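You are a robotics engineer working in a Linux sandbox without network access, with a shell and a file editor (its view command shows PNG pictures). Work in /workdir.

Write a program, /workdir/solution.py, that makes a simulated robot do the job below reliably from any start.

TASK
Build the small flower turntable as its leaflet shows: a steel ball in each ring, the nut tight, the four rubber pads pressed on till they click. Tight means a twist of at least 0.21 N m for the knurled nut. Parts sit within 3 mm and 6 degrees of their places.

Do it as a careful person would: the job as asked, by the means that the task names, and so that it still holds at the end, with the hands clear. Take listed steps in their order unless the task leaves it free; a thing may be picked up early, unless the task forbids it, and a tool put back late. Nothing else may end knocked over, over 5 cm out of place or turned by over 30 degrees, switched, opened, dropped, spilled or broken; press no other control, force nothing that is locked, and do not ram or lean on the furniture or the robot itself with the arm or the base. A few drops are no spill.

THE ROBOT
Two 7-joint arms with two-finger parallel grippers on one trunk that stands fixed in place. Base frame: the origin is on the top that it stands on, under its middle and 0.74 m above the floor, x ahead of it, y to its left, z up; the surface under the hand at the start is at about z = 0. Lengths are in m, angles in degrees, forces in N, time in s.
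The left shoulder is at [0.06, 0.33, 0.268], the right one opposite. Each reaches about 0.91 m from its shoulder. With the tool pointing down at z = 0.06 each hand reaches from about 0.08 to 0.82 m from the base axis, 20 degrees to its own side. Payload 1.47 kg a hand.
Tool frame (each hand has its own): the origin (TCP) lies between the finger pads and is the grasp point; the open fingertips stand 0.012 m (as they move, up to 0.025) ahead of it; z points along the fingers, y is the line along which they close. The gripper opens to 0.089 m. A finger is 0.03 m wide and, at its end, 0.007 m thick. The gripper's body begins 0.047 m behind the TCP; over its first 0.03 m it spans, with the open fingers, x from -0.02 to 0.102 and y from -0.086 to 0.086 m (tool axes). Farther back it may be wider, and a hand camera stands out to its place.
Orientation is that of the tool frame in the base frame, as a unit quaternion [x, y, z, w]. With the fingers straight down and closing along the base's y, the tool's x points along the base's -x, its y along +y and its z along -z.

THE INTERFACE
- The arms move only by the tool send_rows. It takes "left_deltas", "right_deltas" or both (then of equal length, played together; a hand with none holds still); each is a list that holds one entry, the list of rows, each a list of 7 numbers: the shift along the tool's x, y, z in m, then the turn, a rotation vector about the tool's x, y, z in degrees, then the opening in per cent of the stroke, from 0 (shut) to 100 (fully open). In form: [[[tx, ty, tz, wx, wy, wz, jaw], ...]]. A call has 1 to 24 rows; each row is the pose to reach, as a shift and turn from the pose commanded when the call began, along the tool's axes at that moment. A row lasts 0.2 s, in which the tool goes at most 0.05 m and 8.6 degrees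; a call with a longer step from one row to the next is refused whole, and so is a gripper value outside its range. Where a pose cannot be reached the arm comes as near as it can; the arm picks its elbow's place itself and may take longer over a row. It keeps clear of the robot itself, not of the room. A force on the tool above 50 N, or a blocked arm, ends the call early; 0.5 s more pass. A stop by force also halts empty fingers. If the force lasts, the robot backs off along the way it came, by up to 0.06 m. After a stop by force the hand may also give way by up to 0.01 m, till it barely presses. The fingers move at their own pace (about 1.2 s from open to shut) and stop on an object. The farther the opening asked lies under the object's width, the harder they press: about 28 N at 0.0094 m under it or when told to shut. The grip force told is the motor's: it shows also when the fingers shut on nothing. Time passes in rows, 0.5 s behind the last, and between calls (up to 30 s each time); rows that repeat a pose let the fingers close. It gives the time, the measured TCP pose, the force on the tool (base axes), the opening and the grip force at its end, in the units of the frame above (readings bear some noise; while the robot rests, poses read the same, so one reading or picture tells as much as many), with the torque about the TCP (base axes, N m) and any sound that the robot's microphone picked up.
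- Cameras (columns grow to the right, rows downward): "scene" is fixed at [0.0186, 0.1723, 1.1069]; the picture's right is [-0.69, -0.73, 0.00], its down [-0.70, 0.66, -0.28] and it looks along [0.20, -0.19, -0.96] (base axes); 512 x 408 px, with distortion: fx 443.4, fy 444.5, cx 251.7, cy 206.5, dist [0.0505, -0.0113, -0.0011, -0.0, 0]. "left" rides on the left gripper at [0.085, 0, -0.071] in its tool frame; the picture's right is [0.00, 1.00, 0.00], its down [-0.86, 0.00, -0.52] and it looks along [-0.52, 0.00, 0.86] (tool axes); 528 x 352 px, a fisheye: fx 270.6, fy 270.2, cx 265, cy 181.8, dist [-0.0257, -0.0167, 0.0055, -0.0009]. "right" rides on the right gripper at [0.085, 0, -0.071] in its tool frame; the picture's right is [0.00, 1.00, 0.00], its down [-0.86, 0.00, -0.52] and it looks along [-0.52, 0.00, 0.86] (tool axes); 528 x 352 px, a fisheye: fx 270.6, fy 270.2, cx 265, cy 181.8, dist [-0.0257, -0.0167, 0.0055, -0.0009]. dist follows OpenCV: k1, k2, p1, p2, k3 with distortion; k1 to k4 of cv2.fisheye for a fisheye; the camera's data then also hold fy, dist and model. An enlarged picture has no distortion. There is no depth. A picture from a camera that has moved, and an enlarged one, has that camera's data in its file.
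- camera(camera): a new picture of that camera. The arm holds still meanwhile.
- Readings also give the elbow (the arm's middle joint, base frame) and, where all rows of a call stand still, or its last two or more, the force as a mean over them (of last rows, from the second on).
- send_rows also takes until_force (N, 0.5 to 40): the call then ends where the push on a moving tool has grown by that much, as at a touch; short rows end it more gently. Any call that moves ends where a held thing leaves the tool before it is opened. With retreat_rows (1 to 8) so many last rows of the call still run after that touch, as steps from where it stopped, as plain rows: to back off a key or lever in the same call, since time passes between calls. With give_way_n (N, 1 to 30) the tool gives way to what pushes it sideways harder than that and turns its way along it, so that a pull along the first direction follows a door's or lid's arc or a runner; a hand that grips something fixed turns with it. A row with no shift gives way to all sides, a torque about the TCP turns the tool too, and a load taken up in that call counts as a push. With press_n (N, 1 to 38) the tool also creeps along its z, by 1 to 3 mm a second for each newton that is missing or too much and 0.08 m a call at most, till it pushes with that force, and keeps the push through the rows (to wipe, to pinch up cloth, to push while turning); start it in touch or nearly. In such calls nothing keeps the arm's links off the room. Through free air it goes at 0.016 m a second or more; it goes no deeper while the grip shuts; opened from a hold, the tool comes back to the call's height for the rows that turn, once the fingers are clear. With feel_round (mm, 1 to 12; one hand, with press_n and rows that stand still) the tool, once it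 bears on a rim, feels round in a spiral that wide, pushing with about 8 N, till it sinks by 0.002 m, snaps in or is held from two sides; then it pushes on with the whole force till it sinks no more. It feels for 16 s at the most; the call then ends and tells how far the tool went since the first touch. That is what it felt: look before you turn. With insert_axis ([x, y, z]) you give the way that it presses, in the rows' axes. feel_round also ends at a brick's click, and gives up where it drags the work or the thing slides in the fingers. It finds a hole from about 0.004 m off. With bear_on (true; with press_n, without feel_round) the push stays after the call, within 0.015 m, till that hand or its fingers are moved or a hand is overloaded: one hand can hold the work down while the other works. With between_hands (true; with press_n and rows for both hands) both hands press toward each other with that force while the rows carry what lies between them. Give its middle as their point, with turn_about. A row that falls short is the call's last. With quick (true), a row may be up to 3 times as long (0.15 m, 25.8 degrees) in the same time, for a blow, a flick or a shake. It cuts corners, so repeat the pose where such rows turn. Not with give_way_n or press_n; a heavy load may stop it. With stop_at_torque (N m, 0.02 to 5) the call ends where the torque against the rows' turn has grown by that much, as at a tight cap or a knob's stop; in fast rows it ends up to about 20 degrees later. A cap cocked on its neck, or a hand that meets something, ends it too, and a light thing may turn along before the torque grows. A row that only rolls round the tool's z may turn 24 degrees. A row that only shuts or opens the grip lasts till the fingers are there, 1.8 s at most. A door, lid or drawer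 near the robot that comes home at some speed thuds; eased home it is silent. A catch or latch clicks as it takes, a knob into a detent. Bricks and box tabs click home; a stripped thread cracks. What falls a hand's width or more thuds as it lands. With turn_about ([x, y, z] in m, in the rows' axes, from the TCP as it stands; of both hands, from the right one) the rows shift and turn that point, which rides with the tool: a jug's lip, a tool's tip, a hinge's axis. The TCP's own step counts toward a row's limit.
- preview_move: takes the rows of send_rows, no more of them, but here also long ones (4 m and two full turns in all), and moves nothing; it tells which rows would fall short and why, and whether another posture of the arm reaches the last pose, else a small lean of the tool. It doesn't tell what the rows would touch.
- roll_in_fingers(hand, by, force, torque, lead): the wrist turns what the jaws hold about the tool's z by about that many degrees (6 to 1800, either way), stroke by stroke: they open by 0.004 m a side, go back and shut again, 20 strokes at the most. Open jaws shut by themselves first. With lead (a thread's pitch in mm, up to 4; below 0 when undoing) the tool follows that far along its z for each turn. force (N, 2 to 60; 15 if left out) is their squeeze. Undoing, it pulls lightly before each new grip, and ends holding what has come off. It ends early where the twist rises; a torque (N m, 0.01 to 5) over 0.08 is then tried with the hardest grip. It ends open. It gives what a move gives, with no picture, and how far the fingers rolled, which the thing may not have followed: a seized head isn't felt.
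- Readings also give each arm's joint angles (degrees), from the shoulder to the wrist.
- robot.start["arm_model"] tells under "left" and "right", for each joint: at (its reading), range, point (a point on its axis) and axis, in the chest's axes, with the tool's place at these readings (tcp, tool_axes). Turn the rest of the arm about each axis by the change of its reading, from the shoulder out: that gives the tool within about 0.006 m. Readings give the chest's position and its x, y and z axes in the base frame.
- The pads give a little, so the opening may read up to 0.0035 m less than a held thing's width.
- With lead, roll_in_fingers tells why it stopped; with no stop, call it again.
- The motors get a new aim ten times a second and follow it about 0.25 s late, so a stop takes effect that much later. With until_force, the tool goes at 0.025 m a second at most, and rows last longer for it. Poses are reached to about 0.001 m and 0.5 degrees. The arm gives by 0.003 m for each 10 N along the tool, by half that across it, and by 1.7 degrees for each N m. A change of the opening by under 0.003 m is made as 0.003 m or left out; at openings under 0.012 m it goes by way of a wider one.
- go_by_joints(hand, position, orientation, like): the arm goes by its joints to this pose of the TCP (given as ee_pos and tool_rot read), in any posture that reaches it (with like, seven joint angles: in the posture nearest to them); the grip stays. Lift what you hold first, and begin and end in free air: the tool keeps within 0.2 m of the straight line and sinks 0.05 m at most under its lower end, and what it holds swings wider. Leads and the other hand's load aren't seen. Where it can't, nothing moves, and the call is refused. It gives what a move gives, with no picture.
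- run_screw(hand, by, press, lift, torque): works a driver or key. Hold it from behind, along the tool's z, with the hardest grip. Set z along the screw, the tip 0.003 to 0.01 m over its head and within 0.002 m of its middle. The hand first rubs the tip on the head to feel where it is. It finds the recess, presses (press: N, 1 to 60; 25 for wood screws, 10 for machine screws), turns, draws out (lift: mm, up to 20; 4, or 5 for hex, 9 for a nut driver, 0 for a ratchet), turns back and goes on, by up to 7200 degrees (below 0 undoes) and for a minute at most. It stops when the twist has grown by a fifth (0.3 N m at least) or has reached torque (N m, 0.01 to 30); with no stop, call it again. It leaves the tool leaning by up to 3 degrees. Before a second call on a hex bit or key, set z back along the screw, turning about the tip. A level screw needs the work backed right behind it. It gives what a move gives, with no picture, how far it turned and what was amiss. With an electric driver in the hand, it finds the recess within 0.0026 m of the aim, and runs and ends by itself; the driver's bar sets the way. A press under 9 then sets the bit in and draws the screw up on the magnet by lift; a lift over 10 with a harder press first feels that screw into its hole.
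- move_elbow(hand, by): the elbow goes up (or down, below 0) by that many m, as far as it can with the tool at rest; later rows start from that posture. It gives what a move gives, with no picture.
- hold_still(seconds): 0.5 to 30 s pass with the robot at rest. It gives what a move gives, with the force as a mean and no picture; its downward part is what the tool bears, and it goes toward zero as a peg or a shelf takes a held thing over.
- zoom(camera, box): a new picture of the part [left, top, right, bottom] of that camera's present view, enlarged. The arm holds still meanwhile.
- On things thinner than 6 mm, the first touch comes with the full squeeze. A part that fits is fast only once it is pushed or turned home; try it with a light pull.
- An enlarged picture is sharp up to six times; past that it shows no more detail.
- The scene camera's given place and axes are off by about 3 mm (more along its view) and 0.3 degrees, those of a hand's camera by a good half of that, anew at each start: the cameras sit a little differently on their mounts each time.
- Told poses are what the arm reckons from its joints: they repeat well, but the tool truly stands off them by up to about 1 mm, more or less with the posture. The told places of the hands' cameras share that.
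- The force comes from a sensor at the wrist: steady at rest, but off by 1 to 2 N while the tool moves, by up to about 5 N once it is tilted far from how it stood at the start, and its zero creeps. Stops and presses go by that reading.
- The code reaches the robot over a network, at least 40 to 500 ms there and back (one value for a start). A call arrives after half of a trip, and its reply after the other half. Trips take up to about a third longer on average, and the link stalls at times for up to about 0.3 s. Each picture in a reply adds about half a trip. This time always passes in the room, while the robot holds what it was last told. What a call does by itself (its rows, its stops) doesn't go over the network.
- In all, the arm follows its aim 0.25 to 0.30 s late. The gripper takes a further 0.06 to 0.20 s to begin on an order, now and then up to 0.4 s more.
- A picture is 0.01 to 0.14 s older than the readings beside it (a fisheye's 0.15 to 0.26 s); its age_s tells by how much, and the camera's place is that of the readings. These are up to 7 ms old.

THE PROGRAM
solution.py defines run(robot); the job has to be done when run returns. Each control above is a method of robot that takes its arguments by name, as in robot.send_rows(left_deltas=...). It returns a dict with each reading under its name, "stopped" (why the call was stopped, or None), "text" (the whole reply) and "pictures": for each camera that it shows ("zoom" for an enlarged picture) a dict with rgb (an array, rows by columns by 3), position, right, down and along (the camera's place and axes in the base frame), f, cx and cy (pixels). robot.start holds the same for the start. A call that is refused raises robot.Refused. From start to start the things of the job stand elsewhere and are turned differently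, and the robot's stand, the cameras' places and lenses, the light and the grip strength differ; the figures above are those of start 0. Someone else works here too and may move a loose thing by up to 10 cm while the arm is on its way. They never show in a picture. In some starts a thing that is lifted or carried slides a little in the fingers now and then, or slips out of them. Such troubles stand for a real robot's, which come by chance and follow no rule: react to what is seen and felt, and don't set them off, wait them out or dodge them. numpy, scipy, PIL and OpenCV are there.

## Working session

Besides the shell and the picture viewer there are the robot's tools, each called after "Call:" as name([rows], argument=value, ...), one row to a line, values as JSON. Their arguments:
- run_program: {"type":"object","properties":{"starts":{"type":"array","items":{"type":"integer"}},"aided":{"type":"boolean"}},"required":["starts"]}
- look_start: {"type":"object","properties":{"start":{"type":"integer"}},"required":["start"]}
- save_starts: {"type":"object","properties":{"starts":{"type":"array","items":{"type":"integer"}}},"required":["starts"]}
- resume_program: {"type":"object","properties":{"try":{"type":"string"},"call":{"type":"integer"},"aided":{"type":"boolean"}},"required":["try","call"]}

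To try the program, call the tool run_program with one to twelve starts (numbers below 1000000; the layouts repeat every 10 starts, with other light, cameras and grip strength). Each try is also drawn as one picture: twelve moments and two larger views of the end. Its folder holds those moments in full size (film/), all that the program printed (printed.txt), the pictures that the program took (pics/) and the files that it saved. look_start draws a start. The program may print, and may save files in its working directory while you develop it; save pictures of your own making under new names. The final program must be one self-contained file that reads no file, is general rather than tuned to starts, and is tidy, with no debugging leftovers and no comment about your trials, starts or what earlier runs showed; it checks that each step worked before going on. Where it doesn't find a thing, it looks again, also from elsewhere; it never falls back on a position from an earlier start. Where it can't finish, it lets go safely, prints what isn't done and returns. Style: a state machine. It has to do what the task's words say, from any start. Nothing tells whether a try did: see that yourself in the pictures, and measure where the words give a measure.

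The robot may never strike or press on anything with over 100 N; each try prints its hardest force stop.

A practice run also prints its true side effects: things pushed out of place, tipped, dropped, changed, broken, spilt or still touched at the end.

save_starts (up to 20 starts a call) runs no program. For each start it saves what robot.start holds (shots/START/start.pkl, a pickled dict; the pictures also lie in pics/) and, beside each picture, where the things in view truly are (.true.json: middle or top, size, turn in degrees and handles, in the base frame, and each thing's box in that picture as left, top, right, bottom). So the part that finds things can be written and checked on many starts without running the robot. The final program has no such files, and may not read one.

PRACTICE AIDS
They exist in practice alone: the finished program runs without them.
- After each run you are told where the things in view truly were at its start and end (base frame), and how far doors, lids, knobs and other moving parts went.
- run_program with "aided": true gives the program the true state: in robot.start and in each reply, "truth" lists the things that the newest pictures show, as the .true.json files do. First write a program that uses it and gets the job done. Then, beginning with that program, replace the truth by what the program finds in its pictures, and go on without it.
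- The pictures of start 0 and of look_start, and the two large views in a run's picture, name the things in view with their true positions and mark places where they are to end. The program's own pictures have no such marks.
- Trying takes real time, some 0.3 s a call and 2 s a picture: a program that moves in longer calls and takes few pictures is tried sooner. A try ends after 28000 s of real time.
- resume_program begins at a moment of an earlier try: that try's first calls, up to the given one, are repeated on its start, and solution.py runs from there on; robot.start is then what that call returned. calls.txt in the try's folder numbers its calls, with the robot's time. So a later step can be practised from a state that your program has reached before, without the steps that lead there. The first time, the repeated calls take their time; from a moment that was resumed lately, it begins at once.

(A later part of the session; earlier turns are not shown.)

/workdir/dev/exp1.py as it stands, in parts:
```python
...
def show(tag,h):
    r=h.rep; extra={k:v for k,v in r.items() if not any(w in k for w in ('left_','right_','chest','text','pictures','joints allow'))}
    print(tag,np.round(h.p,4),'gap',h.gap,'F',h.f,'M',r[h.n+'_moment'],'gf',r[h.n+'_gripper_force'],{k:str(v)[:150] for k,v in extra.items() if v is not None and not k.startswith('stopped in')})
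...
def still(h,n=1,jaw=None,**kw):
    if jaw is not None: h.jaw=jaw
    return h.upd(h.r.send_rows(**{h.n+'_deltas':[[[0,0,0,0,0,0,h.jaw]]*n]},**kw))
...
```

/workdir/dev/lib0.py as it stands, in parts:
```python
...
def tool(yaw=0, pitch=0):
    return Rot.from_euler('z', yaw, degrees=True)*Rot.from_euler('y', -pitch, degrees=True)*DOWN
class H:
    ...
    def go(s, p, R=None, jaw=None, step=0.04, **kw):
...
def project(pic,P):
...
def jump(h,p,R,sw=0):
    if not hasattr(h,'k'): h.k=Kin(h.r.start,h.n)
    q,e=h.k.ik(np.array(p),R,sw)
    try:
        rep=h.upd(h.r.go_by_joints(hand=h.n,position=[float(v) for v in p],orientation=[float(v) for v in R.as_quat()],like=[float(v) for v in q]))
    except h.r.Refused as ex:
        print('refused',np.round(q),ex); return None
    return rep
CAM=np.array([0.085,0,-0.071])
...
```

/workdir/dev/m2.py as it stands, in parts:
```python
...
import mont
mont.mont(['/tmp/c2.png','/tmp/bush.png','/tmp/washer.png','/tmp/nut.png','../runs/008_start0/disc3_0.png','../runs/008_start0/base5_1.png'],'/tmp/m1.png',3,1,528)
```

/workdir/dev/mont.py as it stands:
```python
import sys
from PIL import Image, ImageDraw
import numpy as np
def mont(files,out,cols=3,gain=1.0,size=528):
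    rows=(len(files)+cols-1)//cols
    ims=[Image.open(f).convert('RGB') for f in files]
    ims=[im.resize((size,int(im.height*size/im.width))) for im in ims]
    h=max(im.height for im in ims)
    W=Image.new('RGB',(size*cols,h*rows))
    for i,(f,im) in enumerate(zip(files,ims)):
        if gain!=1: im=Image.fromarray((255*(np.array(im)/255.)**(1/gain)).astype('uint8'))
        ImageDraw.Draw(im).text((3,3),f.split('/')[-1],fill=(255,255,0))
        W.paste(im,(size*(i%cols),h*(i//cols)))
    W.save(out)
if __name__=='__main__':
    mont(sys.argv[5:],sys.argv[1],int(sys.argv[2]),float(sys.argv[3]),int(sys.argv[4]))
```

Call:
run_program(starts=[6])

```text
start 6: the program ran to its end; ended at 210 s after 141 calls; force stops 0; side effects: none; picture: runs/013_start6/film.png
truly, at the start (base frame, m): green spindle base middle [0.289, -0.042, 0.035], turned -91.0 degrees; brass bush middle [0.431, -0.156, 0.015], turned -82.0 degrees; ball cage middle [0.289, -0.255, 0.005], turned -87.0 degrees; steel ball middle [0.259, -0.452, 0.019], turned -56.0 degrees; steel ball middle [0.294, -0.429, 0.019], turned -56.0 degrees; steel ball middle [0.329, -0.406, 0.019], turned -56.0 degrees; steel ball middle [0.364, -0.383, 0.019], turned -56.0 degrees; steel ball middle [0.282, -0.487, 0.019], turned -56.0 degrees; steel ball middle [0.317, -0.464, 0.019], turned -56.0 degrees; steel ball middle [0.352, -0.441, 0.019], turned -56.0 degrees; steel ball middle [0.387, -0.418, 0.019], turned -56.0 degrees; plywood disc middle [0.275, 0.192, 0.012], turned -73.0 degrees; thick washer middle [0.417, -0.215, 0.004], turned -75.0 degrees; knurled nut middle [0.462, -0.284, 0.006], turned -75.0 degrees; rubber pad middle [0.459, 0.096, 0.013], turned -51.0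 degrees; rubber pad middle [0.521, 0.179, 0.013], turned -65.0 degrees
truly, at the end (base frame, m): green spindle base middle [0.289, -0.042, 0.035], turned -91.0 degrees; brass bush middle [0.431, -0.156, 0.015], turned -82.0 degrees; ball cage middle [0.289, -0.255, 0.005], turned -87.0 degrees; steel ball middle [0.259, -0.452, 0.019], turned -56.0 degrees; steel ball middle [0.294, -0.429, 0.019], turned -56.0 degrees; steel ball middle [0.329, -0.406, 0.019], turned -56.0 degrees; steel ball middle [0.364, -0.383, 0.019], turned -56.0 degrees; steel ball middle [0.282, -0.487, 0.019], turned -56.0 degrees; steel ball middle [0.317, -0.464, 0.019], turned -56.0 degrees; steel ball middle [0.352, -0.441, 0.019], turned -56.0 degrees; steel ball middle [0.387, -0.418, 0.019], turned -56.0 degrees; plywood disc middle [0.275, 0.192, 0.012], turned -73.0 degrees; thick washer middle [0.417, -0.215, 0.004], turned -75.0 degrees; knurled nut middle [0.462, -0.284, 0.006], turned -75.0 degrees; rubber pad middle [0.459, 0.096, 0.013], turned -51.0 degrees; rubber pad middle [0.521, 0.179, 0.013], turned -65.0 degrees
20 -110 0.08 0 0.32(2,158,-0.33) 0.30(2,162,-0.34) 0.28(2,166,-0.35) 0.26(2,169,-0.36) 0.24(1,173,-0.37) 0.22(1,177,-0.38) 0.20(0,181,-0.39) 0.18(-44,181,-0.54) st(-44,181,-0.54) st(-44,181,-0.54) back(-64,156,-0.44)
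20 -110 0.16 0 0.32(-1,152,-0.36) 0.30(-0,156,-0.36) 0.28(-1,159,-0.37) 0.26(-1,162,-0.38) 0.24(-0,165,-0.39) 0.22(-0,168,-0.40) 0.20(-1,171,-0.41) 0.18(0,173,-0.42) st(-0,173,-0.42) st(-0,173,-0.42) back(-1,152,-0.36)
20 -40 0.08 0 0.32(-2,159,-0.34) 0.30(-1,162,-0.34) 0.28(-2,165,-0.35) 0.26(-1,169,-0.36) 0.24(-2,174,-0.37) 0.22(-1,177,-0.38) 0.20(-2,180,-0.40) st(-2,180,-0.40) st(-2,180,-0.40) back(-3,158,-0.34)
20 -180 0.08 0 0.32(2,158,-0.33) 0.30(2,162,-0.34) 0.28(2,166,-0.35) 0.26(2,169,-0.35) 0.24(2,173,-0.37) 0.22(2,177,-0.38) 0.20(1,180,-0.39) 0.18(-46,181,-0.54) st(-46,181,-0.54) st(-46,181,-0.54) back(-66,156,-0.45)
0 -140 0.08 10 0.32(-1,150,-0.33) 0.30(-1,154,-0.33) 0.28(-1,157,-0.33) 0.26(-1,161,-0.33) 0.24(-1,165,-0.33) 0.22(-1,168,-0.33) 0.20(-1,172,-0.33) 0.18(-1,176,-0.33) 0.16(-1,179,-0.33) 0.14(-28,181,-0.43) st(-28,181,-0.43) st(-28,181,-0.43) back(-40,149,-0.36)
0 -180 0.08 18 0.32(1,142,-0.33) 0.30(1,146,-0.33) 0.28(1,150,-0.33) 0.26(1,154,-0.33) 0.24(1,157,-0.33) 0.22(0,162,-0.33) 0.20(1,166,-0.33) 0.18(1,169,-0.33) 0.16(0,172,-0.33) 0.14(1,176,-0.33) 0.12(1,179,-0.33) st(1,179,-0.33) st(1,179,-0.33) back(1,142,-0.33)
40 -130 0.3 0 0.32(1,134,-0.40) 0.30(0,137,-0.41) 0.28(1,139,-0.42) 0.26(1,142,-0.43) 0.24(0,144,-0.45) 0.22(0,146,-0.46) 0.20(0,148,-0.47) st(0,148,-0.47) st(0,148,-0.47) back(1,134,-0.40)
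-20 -70 0.08 0 0.32(-2,158,-0.33) 0.30(-2,162,-0.32) 0.28(-2,166,-0.31) 0.26(-3,170,-0.31) 0.24(-2,173,-0.30) 0.22(-3,177,-0.29) 0.20(-1,180,-0.27) 0.18(-46,181,-0.41) st(-46,181,-0.41) st(-46,181,-0.41) back(-67,156,-0.45)
['(1,164,-0.31)', '(3,164,-0.30)', '(5,164,-0.30)', '(8,164,-0.29)', '(11,164,-0.28)', '(15,164,-0.27)']
0.002 [ 0.0003  0.     -0.0003] 1.0999999999999943 chest axes: [[1.0, 0.0, 0.0], [0.0, 1.0, 0.0], [0.0, 0.0, 1.0]]
0.01 [ 0.0002  0.     -0.0002] 0.9000000000000057 chest axes: [[1.0, 0.0, 0.0], [0.0, 1.0, 0.0], [0.0, 0.0, 1.0]]
0.03 [ 0.     -0.0004  0.    ] 1.0 chest axes: [[1.0, 0.0, 0.0], [0.0, 1.0, 0.0], [0.0, 0.0, 1.0]]
```

```bash
cd /workdir/dev; cat > m3.py <<'E'
from fit0 import *
tiles=[]
for s,cam in ((0,'scene'),(10,'scene'),(8,'scene'),(18,'scene'),(3,'scene'),(13,'scene'),(4,'scene'),(19,'scene')):
    st=pickle.load(open(f'../shots/{s}/start.pkl','rb'));p=st['pictures'][cam]
    res=0.004;xs=np.arange(0.9,-0.3,-res);ys=np.arange(0.7,-0.85,-res)
    Y,X=np.meshgrid(ys,xs);uv=project(p,np.stack([X,Y,0*X],-1).reshape(-1,3)).reshape(*X.shape,2).astype('f4')
    im=cv2.remap(p['rgb'],uv[...,0],uv[...,1],cv2.INTER_LINEAR)[:,:,::-1].copy()
    im=(255*(im/255.)**0.7).astype('uint8')
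    for y in (-0.5,-0.6,-0.7,0,.5):
        c=int((0.7-y)/res);im[::4,c]=(0,255,255);cv2.putText(im,str(y),(c-12,10),0,.3,(0,0,255))
    for x in (0,.5,.7): im[int((0.9-x)/res),::4]=(0,255,255)
    cv2.putText(im,str(s),(2,290),0,.6,(0,0,255));tiles.append(im)
cv2.imwrite('/tmp/m1.png',np.vstack([np.hstack(tiles[:4]),np.hstack(tiles[4:])]))
E
python3 m3.py
```

```text
(no output)
```

View /tmp/m1.png

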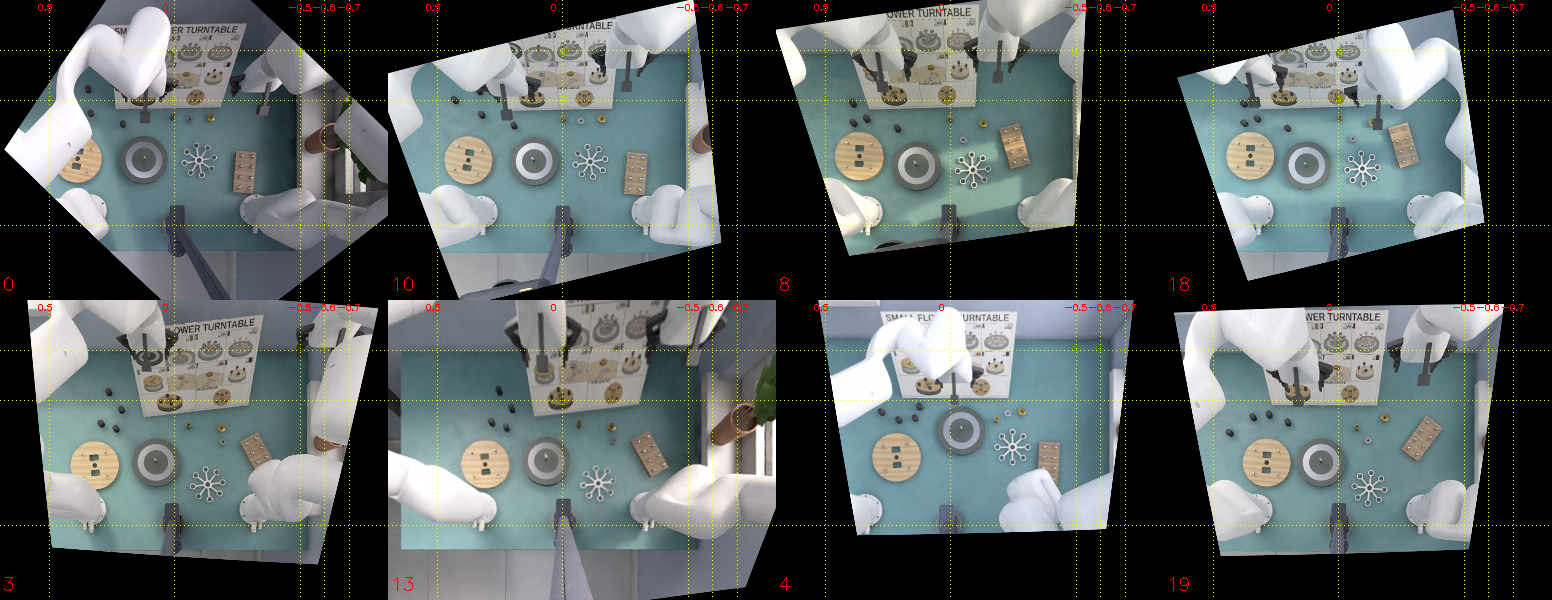

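```bash
mkdir -p /workdir/src; cd /workdir
cat > dev/build.sh <<'E'
#!/bin/bash
cd /workdir; cat src/*.py "$@" > solution.py; python3 -m py_compile solution.py && wc -l solution.py
E
chmod +x dev/build.sh
cat > src/10_geometry.py <<'E'
"""Builds the small flower turntable as its leaflet shows.

Order of work: bush, cage, eight balls, disc, washer, nut, four pads. Parts are found with the
hand cameras by fitting their outlines to enlarged pictures; heights are felt with the fingertips.
Lengths are in m, angles in degrees, forces in N.
"""
import itertools
from dataclasses import dataclass, field

import cv2
import numpy as np
from scipy.ndimage import gaussian_filter1d
from scipy.optimize import least_squares
from scipy.spatial.transform import Rotation

UP = np.array([0.0, 0.0, 1.0])
FINGERS_DOWN = np.diag([-1.0, 1.0, -1.0])


class Trouble(Exception):
    """One attempt at a step has gone wrong; the step may be tried again."""


# ---------------------------------------------------------------- geometry

def vec(*values):
    return np.array(values, float)


def norm(v):
    return np.linalg.norm(v, axis=-1)


def unit(v):
    return v / np.maximum(norm(v), 1e-12)[..., None]


def turn(x=0.0, y=0.0, z=0.0):
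    """The matrix of a rotation vector in degrees."""
    return cv2.Rodrigues(np.radians(vec(x, y, z)))[0]


def turn_vector(R):
    return Rotation.from_matrix(R).as_rotvec(degrees=True)


def bearing(v):
    return np.degrees(np.arctan2(v[1], v[0]))


def polar(radius, angle, z=0.0):
    return vec(radius * np.cos(np.radians(angle)), radius * np.sin(np.radians(angle)), z)


def wrap(angle, period=360.0):
    return (angle + period / 2) % period - period / 2


def swing(a, b):
    """The shortest rotation that takes the unit vector a to b."""
    axis = np.cross(a, b)
    if norm(axis) < 1e-9:
        return np.eye(3) if a @ b > 0 else turn(x=180)
    return turn(*unit(axis) * np.degrees(np.arctan2(norm(axis), a @ b)))


def tool_axes(yaw, lean=0.0):
    """Fingers down, camera towards the robot at yaw 0; a positive lean lowers the camera."""
    return turn(z=yaw) @ turn(y=-lean) @ FINGERS_DOWN


@dataclass
class Pose:
    p: np.ndarray
    R: np.ndarray = field(default_factory=lambda: np.eye(3))

    def __matmul__(self, other):
        if isinstance(other, Pose):
            return Pose(self @ other.p, self.R @ other.R)
        return np.asarray(other) @ self.R.T + self.p

    def inv(self):
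        return Pose(-self.p @ self.R, self.R.T)

    def shifted(self, shift):
        return Pose(self.p + shift, self.R)

    def at_height(self, z):
        return Pose(vec(*self.p[:2], z), self.R)

    @property
    def yaw(self):
        """The turn about the upright that is left when the tilt is taken out."""
        axis = self.R[:, 2]
        return bearing((swing(axis, UP if axis[2] > 0 else -UP) @ self.R)[:, 1]) - 90

    @property
    def tilt(self):
        return np.degrees(np.arccos(np.clip(self.R[2, 2], -1, 1)))


E
cat > dev/exp5.py <<'E'
def run(robot):
    L=H(robot,'left'); R=H(robot,'right')
    for h in (L,R): h.sg=1 if h is R else -1
    def park(h): jump(h,[0.30,-0.33*h.sg,0.52],tool(-90*h.sg))
    for h in (L,R):
        if h.p[2]<0.42: h.go([*h.p[:2],0.42])
    park(R); park(L)
    for h in (R,L):
        for cy,pitch in ((0.0,-15),(0.25,-5)):
            Q=tool(-90*h.sg,pitch); p=np.array([0.33,-cy*h.sg,0.42])-Q.apply(CAM)
            jump(h,p,Q); still(h,2)
            for b in ([20,0,284,264],[244,0,508,264]): robot.zoom(camera=h.n,box=b)
        park(h)
E
cat dev/lib0.py dev/exp1.py dev/exp5.py > solution.py
```

```text
(no output)
```

Call:
run_program(starts=[0,1,2,3,4,18,9,15])

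```text
start 0: the program ran to its end; ended at 21 s after 22 calls; force stops 0; side effects: none; picture: runs/014_start0/film.png
truly, at the start (base frame, m): green spindle base middle [0.258, 0.118, 0.035], turned -81.0 degrees; brass bush middle [0.428, 0.004, 0.015], turned -106.0 degrees; ball cage middle [0.259, -0.103, 0.005], turned -79.0 degrees; steel ball middle [0.149, -0.256, 0.019], turned -95.0 degrees; steel ball middle [0.191, -0.26, 0.019], turned -95.0 degrees; steel ball middle [0.233, -0.263, 0.019], turned -95.0 degrees; steel ball middle [0.275, -0.267, 0.019], turned -95.0 degrees; steel ball middle [0.146, -0.298, 0.019], turned -95.0 degrees; steel ball middle [0.188, -0.302, 0.019], turned -95.0 degrees; steel ball middle [0.229, -0.305, 0.019], turned -95.0 degrees; steel ball middle [0.271, -0.309, 0.019], turned -95.0 degrees; plywood disc middle [0.265, 0.382, 0.012], turned -100.0 degrees; thick washer middle [0.422, -0.065, 0.004], turned -100.0 degrees; knurled nut middle [0.429, -0.149, 0.006], turned -58.0 degrees; rubber pad middle [0.402, 0.201, 0.013], turned -77.0 degrees; rubber pad middle [0.446, 0.329, 0.013], turned -95.0 degrees
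truly, at the end (base frame, m): green spindle base middle [0.258, 0.118, 0.035], turned -81.0 degrees; brass bush middle [0.428, 0.004, 0.015], turned -106.0 degrees; ball cage middle [0.259, -0.103, 0.005], turned -79.0 degrees; steel ball middle [0.149, -0.256, 0.019], turned -95.0 degrees; steel ball middle [0.191, -0.26, 0.019], turned -95.0 degrees; steel ball middle [0.233, -0.263, 0.019], turned -95.0 degrees; steel ball middle [0.275, -0.267, 0.019], turned -95.0 degrees; steel ball middle [0.146, -0.298, 0.019], turned -95.0 degrees; steel ball middle [0.188, -0.302, 0.019], turned -95.0 degrees; steel ball middle [0.229, -0.305, 0.019], turned -95.0 degrees; steel ball middle [0.271, -0.309, 0.019], turned -95.0 degrees; plywood disc middle [0.265, 0.382, 0.012], turned -100.0 degrees; thick washer middle [0.422, -0.065, 0.004], turned -100.0 degrees; knurled nut middle [0.429, -0.149, 0.006], turned -58.0 degrees; rubber pad middle [0.402, 0.201, 0.013], turned -77.0 degrees; rubber pad middle [0.446, 0.329, 0.013], turned -95.0 degrees

start 1: the program ran to its end; ended at 29 s after 22 calls; force stops 0; side effects: none; picture: runs/014_start1/film.png
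truly, at the start (base frame, m): green spindle base middle [0.243, 0.013, 0.035], turned -86.0 degrees; brass bush middle [0.4, -0.14, 0.015], turned -107.0 degrees; ball cage middle [0.204, -0.203, 0.005], turned -87.0 degrees; steel ball middle [0.243, -0.326, 0.019], turned -118.0 degrees; steel ball middle [0.281, -0.346, 0.019], turned -118.0 degrees; steel ball middle [0.318, -0.365, 0.019], turned -118.0 degrees; steel ball middle [0.355, -0.384, 0.019], turned -118.0 degrees; steel ball middle [0.224, -0.363, 0.019], turned -118.0 degrees; steel ball middle [0.261, -0.383, 0.019], turned -118.0 degrees; steel ball middle [0.298, -0.402, 0.019], turned -118.0 degrees; steel ball middle [0.336, -0.422, 0.019], turned -118.0 degrees; plywood disc middle [0.23, 0.264, 0.012], turned -93.0 degrees; thick washer middle [0.329, -0.164, 0.004], turned -106.0 degrees; knurled nut middle [0.437, -0.228, 0.006], turned -65.0 degrees; rubber pad middle [0.385, 0.173, 0.013], turned -68.0 degrees; rubber pad middle [0.402, 0.236, 0.013], turned -91.0 degrees
truly, at the end (base frame, m): green spindle base middle [0.243, 0.013, 0.035], turned -86.0 degrees; brass bush middle [0.4, -0.14, 0.015], turned -107.0 degrees; ball cage middle [0.204, -0.203, 0.005], turned -87.0 degrees; steel ball middle [0.243, -0.326, 0.019], turned -118.0 degrees; steel ball middle [0.281, -0.346, 0.019], turned -118.0 degrees; steel ball middle [0.318, -0.365, 0.019], turned -118.0 degrees; steel ball middle [0.355, -0.384, 0.019], turned -118.0 degrees; steel ball middle [0.261, -0.383, 0.019], turned -118.0 degrees; steel ball middle [0.298, -0.402, 0.019], turned -118.0 degrees; steel ball middle [0.336, -0.422, 0.019], turned -118.0 degrees; plywood disc middle [0.23, 0.264, 0.012],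 turned -93.0 degrees; thick washer middle [0.329, -0.164, 0.004], turned -106.0 degrees; knurled nut middle [0.437, -0.228, 0.006], turned -65.0 degrees; rubber pad middle [0.385, 0.173, 0.013], turned -68.0 degrees; rubber pad middle [0.402, 0.236, 0.013], turned -91.0 degrees; rubber pad middle [0.362, 0.309, 0.013], turned -81.0 degrees

start 2: the program ran to its end; ended at 26 s after 22 calls; force stops 0; side effects: none; picture: runs/014_start2/film.png
truly, at the start (base frame, m): green spindle base middle [0.311, -0.052, 0.035], turned -88.0 degrees; brass bush middle [0.478, -0.138, 0.015], turned -96.0 degrees; ball cage middle [0.3, -0.25, 0.005], turned -86.0 degrees; steel ball middle [0.295, -0.376, 0.019], turned -130.0 degrees; steel ball middle [0.327, -0.402, 0.019], turned -130.0 degrees; steel ball middle [0.36, -0.429, 0.019], turned -130.0 degrees; steel ball middle [0.392, -0.456, 0.019], turned -130.0 degrees; steel ball middle [0.268, -0.408, 0.019], turned -130.0 degrees; steel ball middle [0.3, -0.435, 0.019], turned -130.0 degrees; steel ball middle [0.333, -0.462, 0.019], turned -130.0 degrees; steel ball middle [0.365, -0.488, 0.019], turned -130.0 degrees; plywood disc middle [0.301, 0.227, 0.012], turned -104.0 degrees; thick washer middle [0.478, -0.179, 0.004], turned -91.0 degrees; knurled nut middle [0.482, -0.303, 0.006], turned -106.0 degrees; rubber pad middle [0.464, 0.024, 0.013], turned -112.0 degrees; rubber pad middle [0.48, 0.189, 0.013], turned -91.0 degrees
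truly, at the end (base frame, m): green spindle base middle [0.311, -0.052, 0.035], turned -88.0 degrees; brass bush middle [0.478, -0.138, 0.015], turned -96.0 degrees; ball cage middle [0.3, -0.25, 0.005], turned -86.0 degrees; steel ball middle [0.295, -0.376, 0.019], turned -130.0 degrees; steel ball middle [0.327, -0.402, 0.019], turned -130.0 degrees; steel ball middle [0.36, -0.429, 0.019], turned -130.0 degrees; steel ball middle [0.392, -0.456, 0.019], turned -130.0 degrees; steel ball middle [0.268, -0.408, 0.019], turned -130.0 degrees; steel ball middle [0.3, -0.435, 0.019], turned -130.0 degrees; steel ball middle [0.333, -0.462, 0.019], turned -130.0 degrees; steel ball middle [0.365, -0.488, 0.019], turned -130.0 degrees; plywood disc middle [0.301, 0.227, 0.012], turned -104.0 degrees; thick washer middle [0.478, -0.179, 0.004], turned -91.0 degrees; knurled nut middle [0.482, -0.303, 0.006], turned -106.0 degrees; rubber pad middle [0.464, 0.024, 0.013], turned -112.0 degrees; rubber pad middle [0.48, 0.189, 0.013], turned -91.0 degrees

start 3: the program ran to its end; ended at 28 s after 22 calls; force stops 0; side effects: none; picture: runs/014_start3/film.png
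truly, at the start (base frame, m): green spindle base middle [0.244, 0.066, 0.035], turned -98.0 degrees; brass bush middle [0.389, -0.062, 0.015], turned -69.0 degrees; ball cage middle [0.159, -0.139, 0.005], turned -82.0 degrees; steel ball middle [0.209, -0.354, 0.019], turned -61.0 degrees; steel ball middle [0.245, -0.334, 0.019], turned -61.0 degrees; steel ball middle [0.282, -0.313, 0.019], turned -61.0 degrees; steel ball middle [0.319, -0.293, 0.019], turned -61.0 degrees; steel ball middle [0.229, -0.391, 0.019], turned -61.0 degrees; steel ball middle [0.266, -0.371, 0.019], turned -61.0 degrees; steel ball middle [0.302, -0.35, 0.019], turned -61.0 degrees; steel ball middle [0.339, -0.33, 0.019], turned -61.0 degrees; plywood disc middle [0.234, 0.31, 0.012], turned -85.0 degrees; thick washer middle [0.329, -0.2, 0.004], turned -79.0 degrees; knurled nut middle [0.383, -0.193, 0.006], turned -65.0 degrees; rubber pad middle [0.454, 0.203, 0.013], turned -66.0 degrees; rubber pad middle [0.379, 0.225, 0.013], turned -126.0 degrees
truly, at the end (base frame, m): green spindle base middle [0.244, 0.066, 0.035], turned -98.0 degrees; brass bush middle [0.389, -0.062, 0.015], turned -69.0 degrees; ball cage middle [0.159, -0.139, 0.005], turned -82.0 degrees; steel ball middle [0.209, -0.354, 0.019], turned -61.0 degrees; steel ball middle [0.245, -0.334, 0.019], turned -61.0 degrees; steel ball middle [0.282, -0.313, 0.019], turned -61.0 degrees; steel ball middle [0.319, -0.293, 0.019], turned -61.0 degrees; steel ball middle [0.229, -0.391, 0.019], turned -61.0 degrees; steel ball middle [0.266, -0.371, 0.019], turned -61.0 degrees; steel ball middle [0.302, -0.35, 0.019], turned -61.0 degrees; steel ball middle [0.339, -0.33, 0.019], turned -61.0 degrees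; plywood disc middle [0.234, 0.31, 0.012], turned -85.0 degrees; thick washer middle [0.329, -0.2, 0.004], turned -79.0 degrees; knurled nut middle [0.383, -0.193, 0.006], turned -65.0 degrees; rubber pad middle [0.454, 0.203, 0.013], turned -66.0 degrees; rubber pad middle [0.379, 0.225, 0.013], turned -126.0 degrees

start 4: the program ran to its end; ended at 24 s after 22 calls; force stops 0; side effects: none; picture: runs/014_start4/film.png
truly, at the start (base frame, m): green spindle base middle [0.372, -0.048, 0.035], turned -85.0 degrees; brass bush middle [0.415, -0.186, 0.015], turned -83.0 degrees; ball cage middle [0.31, -0.25, 0.005], turned -90.0 degrees; steel ball middle [0.184, -0.368, 0.019], turned -93.0 degrees; steel ball middle [0.226, -0.37, 0.019], turned -93.0 degrees; steel ball middle [0.268, -0.372, 0.019], turned -93.0 degrees; steel ball middle [0.31, -0.374, 0.019], turned -93.0 degrees; steel ball middle [0.182, -0.41, 0.019], turned -93.0 degrees; steel ball middle [0.224, -0.412, 0.019], turned -93.0 degrees; steel ball middle [0.266, -0.414, 0.019], turned -93.0 degrees; steel ball middle [0.308, -0.416, 0.019], turned -93.0 degrees; plywood disc middle [0.268, 0.209, 0.012], turned -85.0 degrees; thick washer middle [0.445, -0.231, 0.004], turned -74.0 degrees; knurled nut middle [0.45, -0.287, 0.006], turned -112.0 degrees; rubber pad middle [0.423, 0.135, 0.013], turned -79.0 degrees; rubber pad middle [0.415, 0.199, 0.013], turned -103.0 degrees
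truly, at the end (base frame, m): green spindle base middle [0.372, -0.048, 0.035], turned -85.0 degrees; brass bush middle [0.415, -0.186, 0.015], turned -83.0 degrees; ball cage middle [0.31, -0.25, 0.005], turned -90.0 degrees; steel ball middle [0.184, -0.368, 0.019], turned -93.0 degrees; steel ball middle [0.226, -0.37, 0.019], turned -93.0 degrees; steel ball middle [0.268, -0.372, 0.019], turned -93.0 degrees; steel ball middle [0.31, -0.374, 0.019], turned -93.0 degrees; steel ball middle [0.182, -0.41, 0.019], turned -93.0 degrees; steel ball middle [0.224, -0.412, 0.019], turned -93.0 degrees; steel ball middle [0.266, -0.414, 0.019], turned -93.0 degrees; steel ball middle [0.308, -0.416, 0.019], turned -93.0 degrees; plywood disc middle [0.268, 0.209, 0.012], turned -85.0 degrees; thick washer middle [0.445, -0.231, 0.004], turned -74.0 degrees; knurled nut middle [0.45, -0.287, 0.006], turned -112.0 degrees; rubber pad middle [0.423, 0.135, 0.013], turned -79.0 degrees; rubber pad middle [0.415, 0.199, 0.013], turned -103.0 degrees

start 18: the program ran to its end; ended at 25 s after 22 calls; force stops 0; side effects: none; picture: runs/014_start18/film.png
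truly, at the start (base frame, m): green spindle base middle [0.24, 0.13, 0.035], turned -93.0 degrees; brass bush middle [0.428, -0.002, 0.015], turned -87.0 degrees; ball cage middle [0.228, -0.09, 0.005], turned -86.0 degrees; steel ball middle [0.254, -0.252, 0.019], turned -74.0 degrees; steel ball middle [0.294, -0.24, 0.019], turned -74.0 degrees; steel ball middle [0.334, -0.229, 0.019], turned -74.0 degrees; steel ball middle [0.374, -0.217, 0.019], turned -74.0 degrees; steel ball middle [0.265, -0.293, 0.019], turned -74.0 degrees; steel ball middle [0.306, -0.281, 0.019], turned -74.0 degrees; steel ball middle [0.346, -0.269, 0.019], turned -74.0 degrees; steel ball middle [0.386, -0.257, 0.019], turned -74.0 degrees; plywood disc middle [0.28, 0.356, 0.012], turned -93.0 degrees; thick washer middle [0.347, -0.052, 0.004], turned -115.0 degrees; knurled nut middle [0.41, -0.131, 0.006], turned -94.0 degrees; rubber pad middle [0.389, 0.207, 0.013], turned -98.0 degrees; rubber pad middle [0.428, 0.328, 0.013], turned -76.0 degrees
truly, at the end (base frame, m): green spindle base middle [0.24, 0.13, 0.035], turned -93.0 degrees; brass bush middle [0.428, -0.002, 0.015], turned -87.0 degrees; ball cage middle [0.228, -0.09, 0.005], turned -86.0 degrees; steel ball middle [0.254, -0.252, 0.019], turned -74.0 degrees; steel ball middle [0.294, -0.24, 0.019], turned -74.0 degrees; steel ball middle [0.334, -0.229, 0.019], turned -74.0 degrees; steel ball middle [0.374, -0.217, 0.019], turned -74.0 degrees; steel ball middle [0.265, -0.293, 0.019], turned -74.0 degrees; steel ball middle [0.306, -0.281, 0.019], turned -74.0 degrees; steel ball middle [0.346, -0.269, 0.019], turned -74.0 degrees; steel ball middle [0.386, -0.257, 0.019], turned -74.0 degrees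; plywood disc middle [0.28, 0.356, 0.012], turned -93.0 degrees; thick washer middle [0.347, -0.052, 0.004], turned -115.0 degrees; knurled nut middle [0.41, -0.131, 0.006], turned -94.0 degrees; rubber pad middle [0.389, 0.207, 0.013], turned -98.0 degrees; rubber pad middle [0.428, 0.328, 0.013], turned -76.0 degrees

start 9: the program ran to its end; ended at 24 s after 22 calls; force stops 0; side effects: none; picture: runs/014_start9/film.png
truly, at the start (base frame, m): green spindle base middle [0.247, 0.072, 0.035], turned -91.0 degrees; brass bush middle [0.385, -0.069, 0.015], turned -122.0 degrees; ball cage middle [0.149, -0.12, 0.005], turned -96.0 degrees; steel ball middle [0.306, -0.273, 0.019], turned -127.0 degrees; steel ball middle [0.34, -0.298, 0.019], turned -127.0 degrees; steel ball middle [0.373, -0.323, 0.019], turned -127.0 degrees; steel ball middle [0.407, -0.348, 0.019], turned -127.0 degrees; steel ball middle [0.281, -0.306, 0.019], turned -127.0 degrees; steel ball middle [0.315, -0.332, 0.019], turned -127.0 degrees; steel ball middle [0.348, -0.357, 0.019], turned -127.0 degrees; steel ball middle [0.382, -0.382, 0.019], turned -127.0 degrees; plywood disc middle [0.248, 0.289, 0.012], turned -93.0 degrees; thick washer middle [0.339, -0.114, 0.004], turned -80.0 degrees; knurled nut middle [0.428, -0.181, 0.006], turned -93.0 degrees; rubber pad middle [0.408, 0.205, 0.013], turned -67.0 degrees; rubber pad middle [0.439, 0.28, 0.013], turned -116.0 degrees
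truly, at the end (base frame, m): green spindle base middle [0.247, 0.072, 0.035], turned -91.0 degrees; brass bush middle [0.385, -0.069, 0.015], turned -122.0 degrees; ball cage middle [0.149, -0.12, 0.005], turned -96.0 degrees; steel ball middle [0.306, -0.273, 0.019], turned -127.0 degrees; steel ball middle [0.34, -0.298, 0.019], turned -127.0 degrees; steel ball middle [0.373, -0.323, 0.019], turned -127.0 degrees; steel ball middle [0.407, -0.348, 0.019], turned -127.0 degrees; steel ball middle [0.281, -0.306, 0.019], turned -127.0 degrees; steel ball middle [0.315, -0.332, 0.019], turned -127.0 degrees; steel ball middle [0.348, -0.357, 0.019], turned -127.0 degrees; steel ball middle [0.382, -0.382, 0.019], turned -127.0 degrees; plywood disc middle [0.248, 0.289, 0.012], turned -93.0 degrees; thick washer middle [0.339, -0.114, 0.004], turned -80.0 degrees; knurled nut middle [0.428, -0.181, 0.006], turned -93.0 degrees; rubber pad middle [0.408, 0.205, 0.013], turned -67.0 degrees; rubber pad middle [0.439, 0.28, 0.013], turned -116.0 degrees

start 15: the program ran to its end; ended at 28 s after 22 calls; force stops 0; side effects: none; picture: runs/014_start15/film.png
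truly, at the start (base frame, m): green spindle base middle [0.367, -0.041, 0.035], turned -81.0 degrees; brass bush middle [0.458, -0.18, 0.015], turned -90.0 degrees; ball cage middle [0.237, -0.248, 0.005], turned -84.0 degrees; steel ball middle [0.315, -0.386, 0.019], turned -90.0 degrees; steel ball middle [0.357, -0.386, 0.019], turned -90.0 degrees; steel ball middle [0.399, -0.385, 0.019], turned -90.0 degrees; steel ball middle [0.441, -0.385, 0.019], turned -90.0 degrees; steel ball middle [0.315, -0.428, 0.019], turned -90.0 degrees; steel ball middle [0.357, -0.428, 0.019], turned -90.0 degrees; steel ball middle [0.399, -0.427, 0.019], turned -90.0 degrees; steel ball middle [0.441, -0.427, 0.019], turned -90.0 degrees; plywood disc middle [0.314, 0.212, 0.012], turned -83.0 degrees; thick washer middle [0.381, -0.292, 0.004], turned -98.0 degrees; knurled nut middle [0.501, -0.287, 0.006], turned -99.0 degrees; rubber pad middle [0.459, 0.106, 0.013], turned -95.0 degrees; rubber pad middle [0.457, 0.177, 0.013], turned -77.0 degrees
truly, at the end (base frame, m): green spindle base middle [0.367, -0.041, 0.035], turned -81.0 degrees; brass bush middle [0.458, -0.18, 0.015], turned -90.0 degrees; ball cage middle [0.237, -0.248, 0.005], turned -84.0 degrees; steel ball middle [0.315, -0.386, 0.019], turned -90.0 degrees; steel ball middle [0.357, -0.386, 0.019], turned -90.0 degrees; steel ball middle [0.399, -0.385, 0.019], turned -90.0 degrees; steel ball middle [0.441, -0.385, 0.019], turned -90.0 degrees; steel ball middle [0.315, -0.428, 0.019], turned -90.0 degrees; steel ball middle [0.357, -0.428, 0.019], turned -90.0 degrees; steel ball middle [0.399, -0.427, 0.019], turned -90.0 degrees; steel ball middle [0.441, -0.427, 0.019], turned -90.0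 degrees; plywood disc middle [0.314, 0.212, 0.012], turned -83.0 degrees; thick washer middle [0.381, -0.292, 0.004], turned -98.0 degrees; knurled nut middle [0.501, -0.287, 0.006], turned -99.0 degrees; rubber pad middle [0.459, 0.106, 0.013], turned -95.0 degrees; rubber pad middle [0.457, 0.177, 0.013], turned -77.0 degrees
```

```bash
cd /workdir && ls && cat src/10_geometry.py && cat dev/build.sh && ls runs
```

```text
dev
pics
runs
shots
solution.py
src
start0
"""Builds the small flower turntable as its leaflet shows.

Order of work: bush, cage, eight balls, disc, washer, nut, four pads. Parts are found with the
hand cameras by fitting their outlines to enlarged pictures; heights are felt with the fingertips.
Lengths are in m, angles in degrees, forces in N.
"""
import itertools
from dataclasses import dataclass, field

import cv2
import numpy as np
from scipy.ndimage import gaussian_filter1d
from scipy.optimize import least_squares
from scipy.spatial.transform import Rotation

UP = np.array([0.0, 0.0, 1.0])
FINGERS_DOWN = np.diag([-1.0, 1.0, -1.0])


class Trouble(Exception):
    """One attempt at a step has gone wrong; the step may be tried again."""


# ---------------------------------------------------------------- geometry

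def vec(*values):
    return np.array(values, float)


def norm(v):
    return np.linalg.norm(v, axis=-1)


def unit(v):
    return v / np.maximum(norm(v), 1e-12)[..., None]


def turn(x=0.0, y=0.0, z=0.0):
    """The matrix of a rotation vector in degrees."""
    return cv2.Rodrigues(np.radians(vec(x, y, z)))[0]


def turn_vector(R):
    return Rotation.from_matrix(R).as_rotvec(degrees=True)


def bearing(v):
    return np.degrees(np.arctan2(v[1], v[0]))


def polar(radius, angle, z=0.0):
    return vec(radius * np.cos(np.radians(angle)), radius * np.sin(np.radians(angle)), z)


def wrap(angle, period=360.0):
    return (angle + period / 2) % period - period / 2


def swing(a, b):
    """The shortest rotation that takes the unit vector a to b."""
    axis = np.cross(a, b)
    if norm(axis) < 1e-9:
        return np.eye(3) if a @ b > 0 else turn(x=180)
    return turn(*unit(axis) * np.degrees(np.arctan2(norm(axis), a @ b)))


def tool_axes(yaw, lean=0.0):
    """Fingers down, camera towards the robot at yaw 0; a positive lean lowers the camera."""
    return turn(z=yaw) @ turn(y=-lean) @ FINGERS_DOWN


@dataclass
class Pose:
    p: np.ndarray
    R: np.ndarray = field(default_factory=lambda: np.eye(3))

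    def __matmul__(self, other):
        if isinstance(other, Pose):
            return Pose(self @ other.p, self.R @ other.R)
        return np.asarray(other) @ self.R.T + self.p

    def inv(self):
        return Pose(-self.p @ self.R, self.R.T)

    def shifted(self, shift):
        return Pose(self.p + shift, self.R)

    def at_height(self, z):
        return Pose(vec(*self.p[:2], z), self.R)

    @property
    def yaw(self):
        """The turn about the upright that is left when the tilt is taken out."""
        axis = self.R[:, 2]
        return bearing((swing(axis, UP if axis[2] > 0 else -UP) @ self.R)[:, 1]) - 90

    @property
    def tilt(self):
        return np.degrees(np.arccos(np.clip(self.R[2, 2], -1, 1)))


#!/bin/bash
cd /workdir; cat src/*.py "$@" > solution.py; python3 -m py_compile solution.py && wc -l solution.py
002_start0
003_start0
004_start3
005_start0
006_start6
007_start6
008_start0
009_start6
010_start6
011_start15
011_start16
011_start17
011_start18
011_start5
011_start8
012_start16
012_start17
012_start18
012_start5
013_start6
014_start0
014_start1
014_start15
014_start18
014_start2
014_start3
014_start4
014_start9
```

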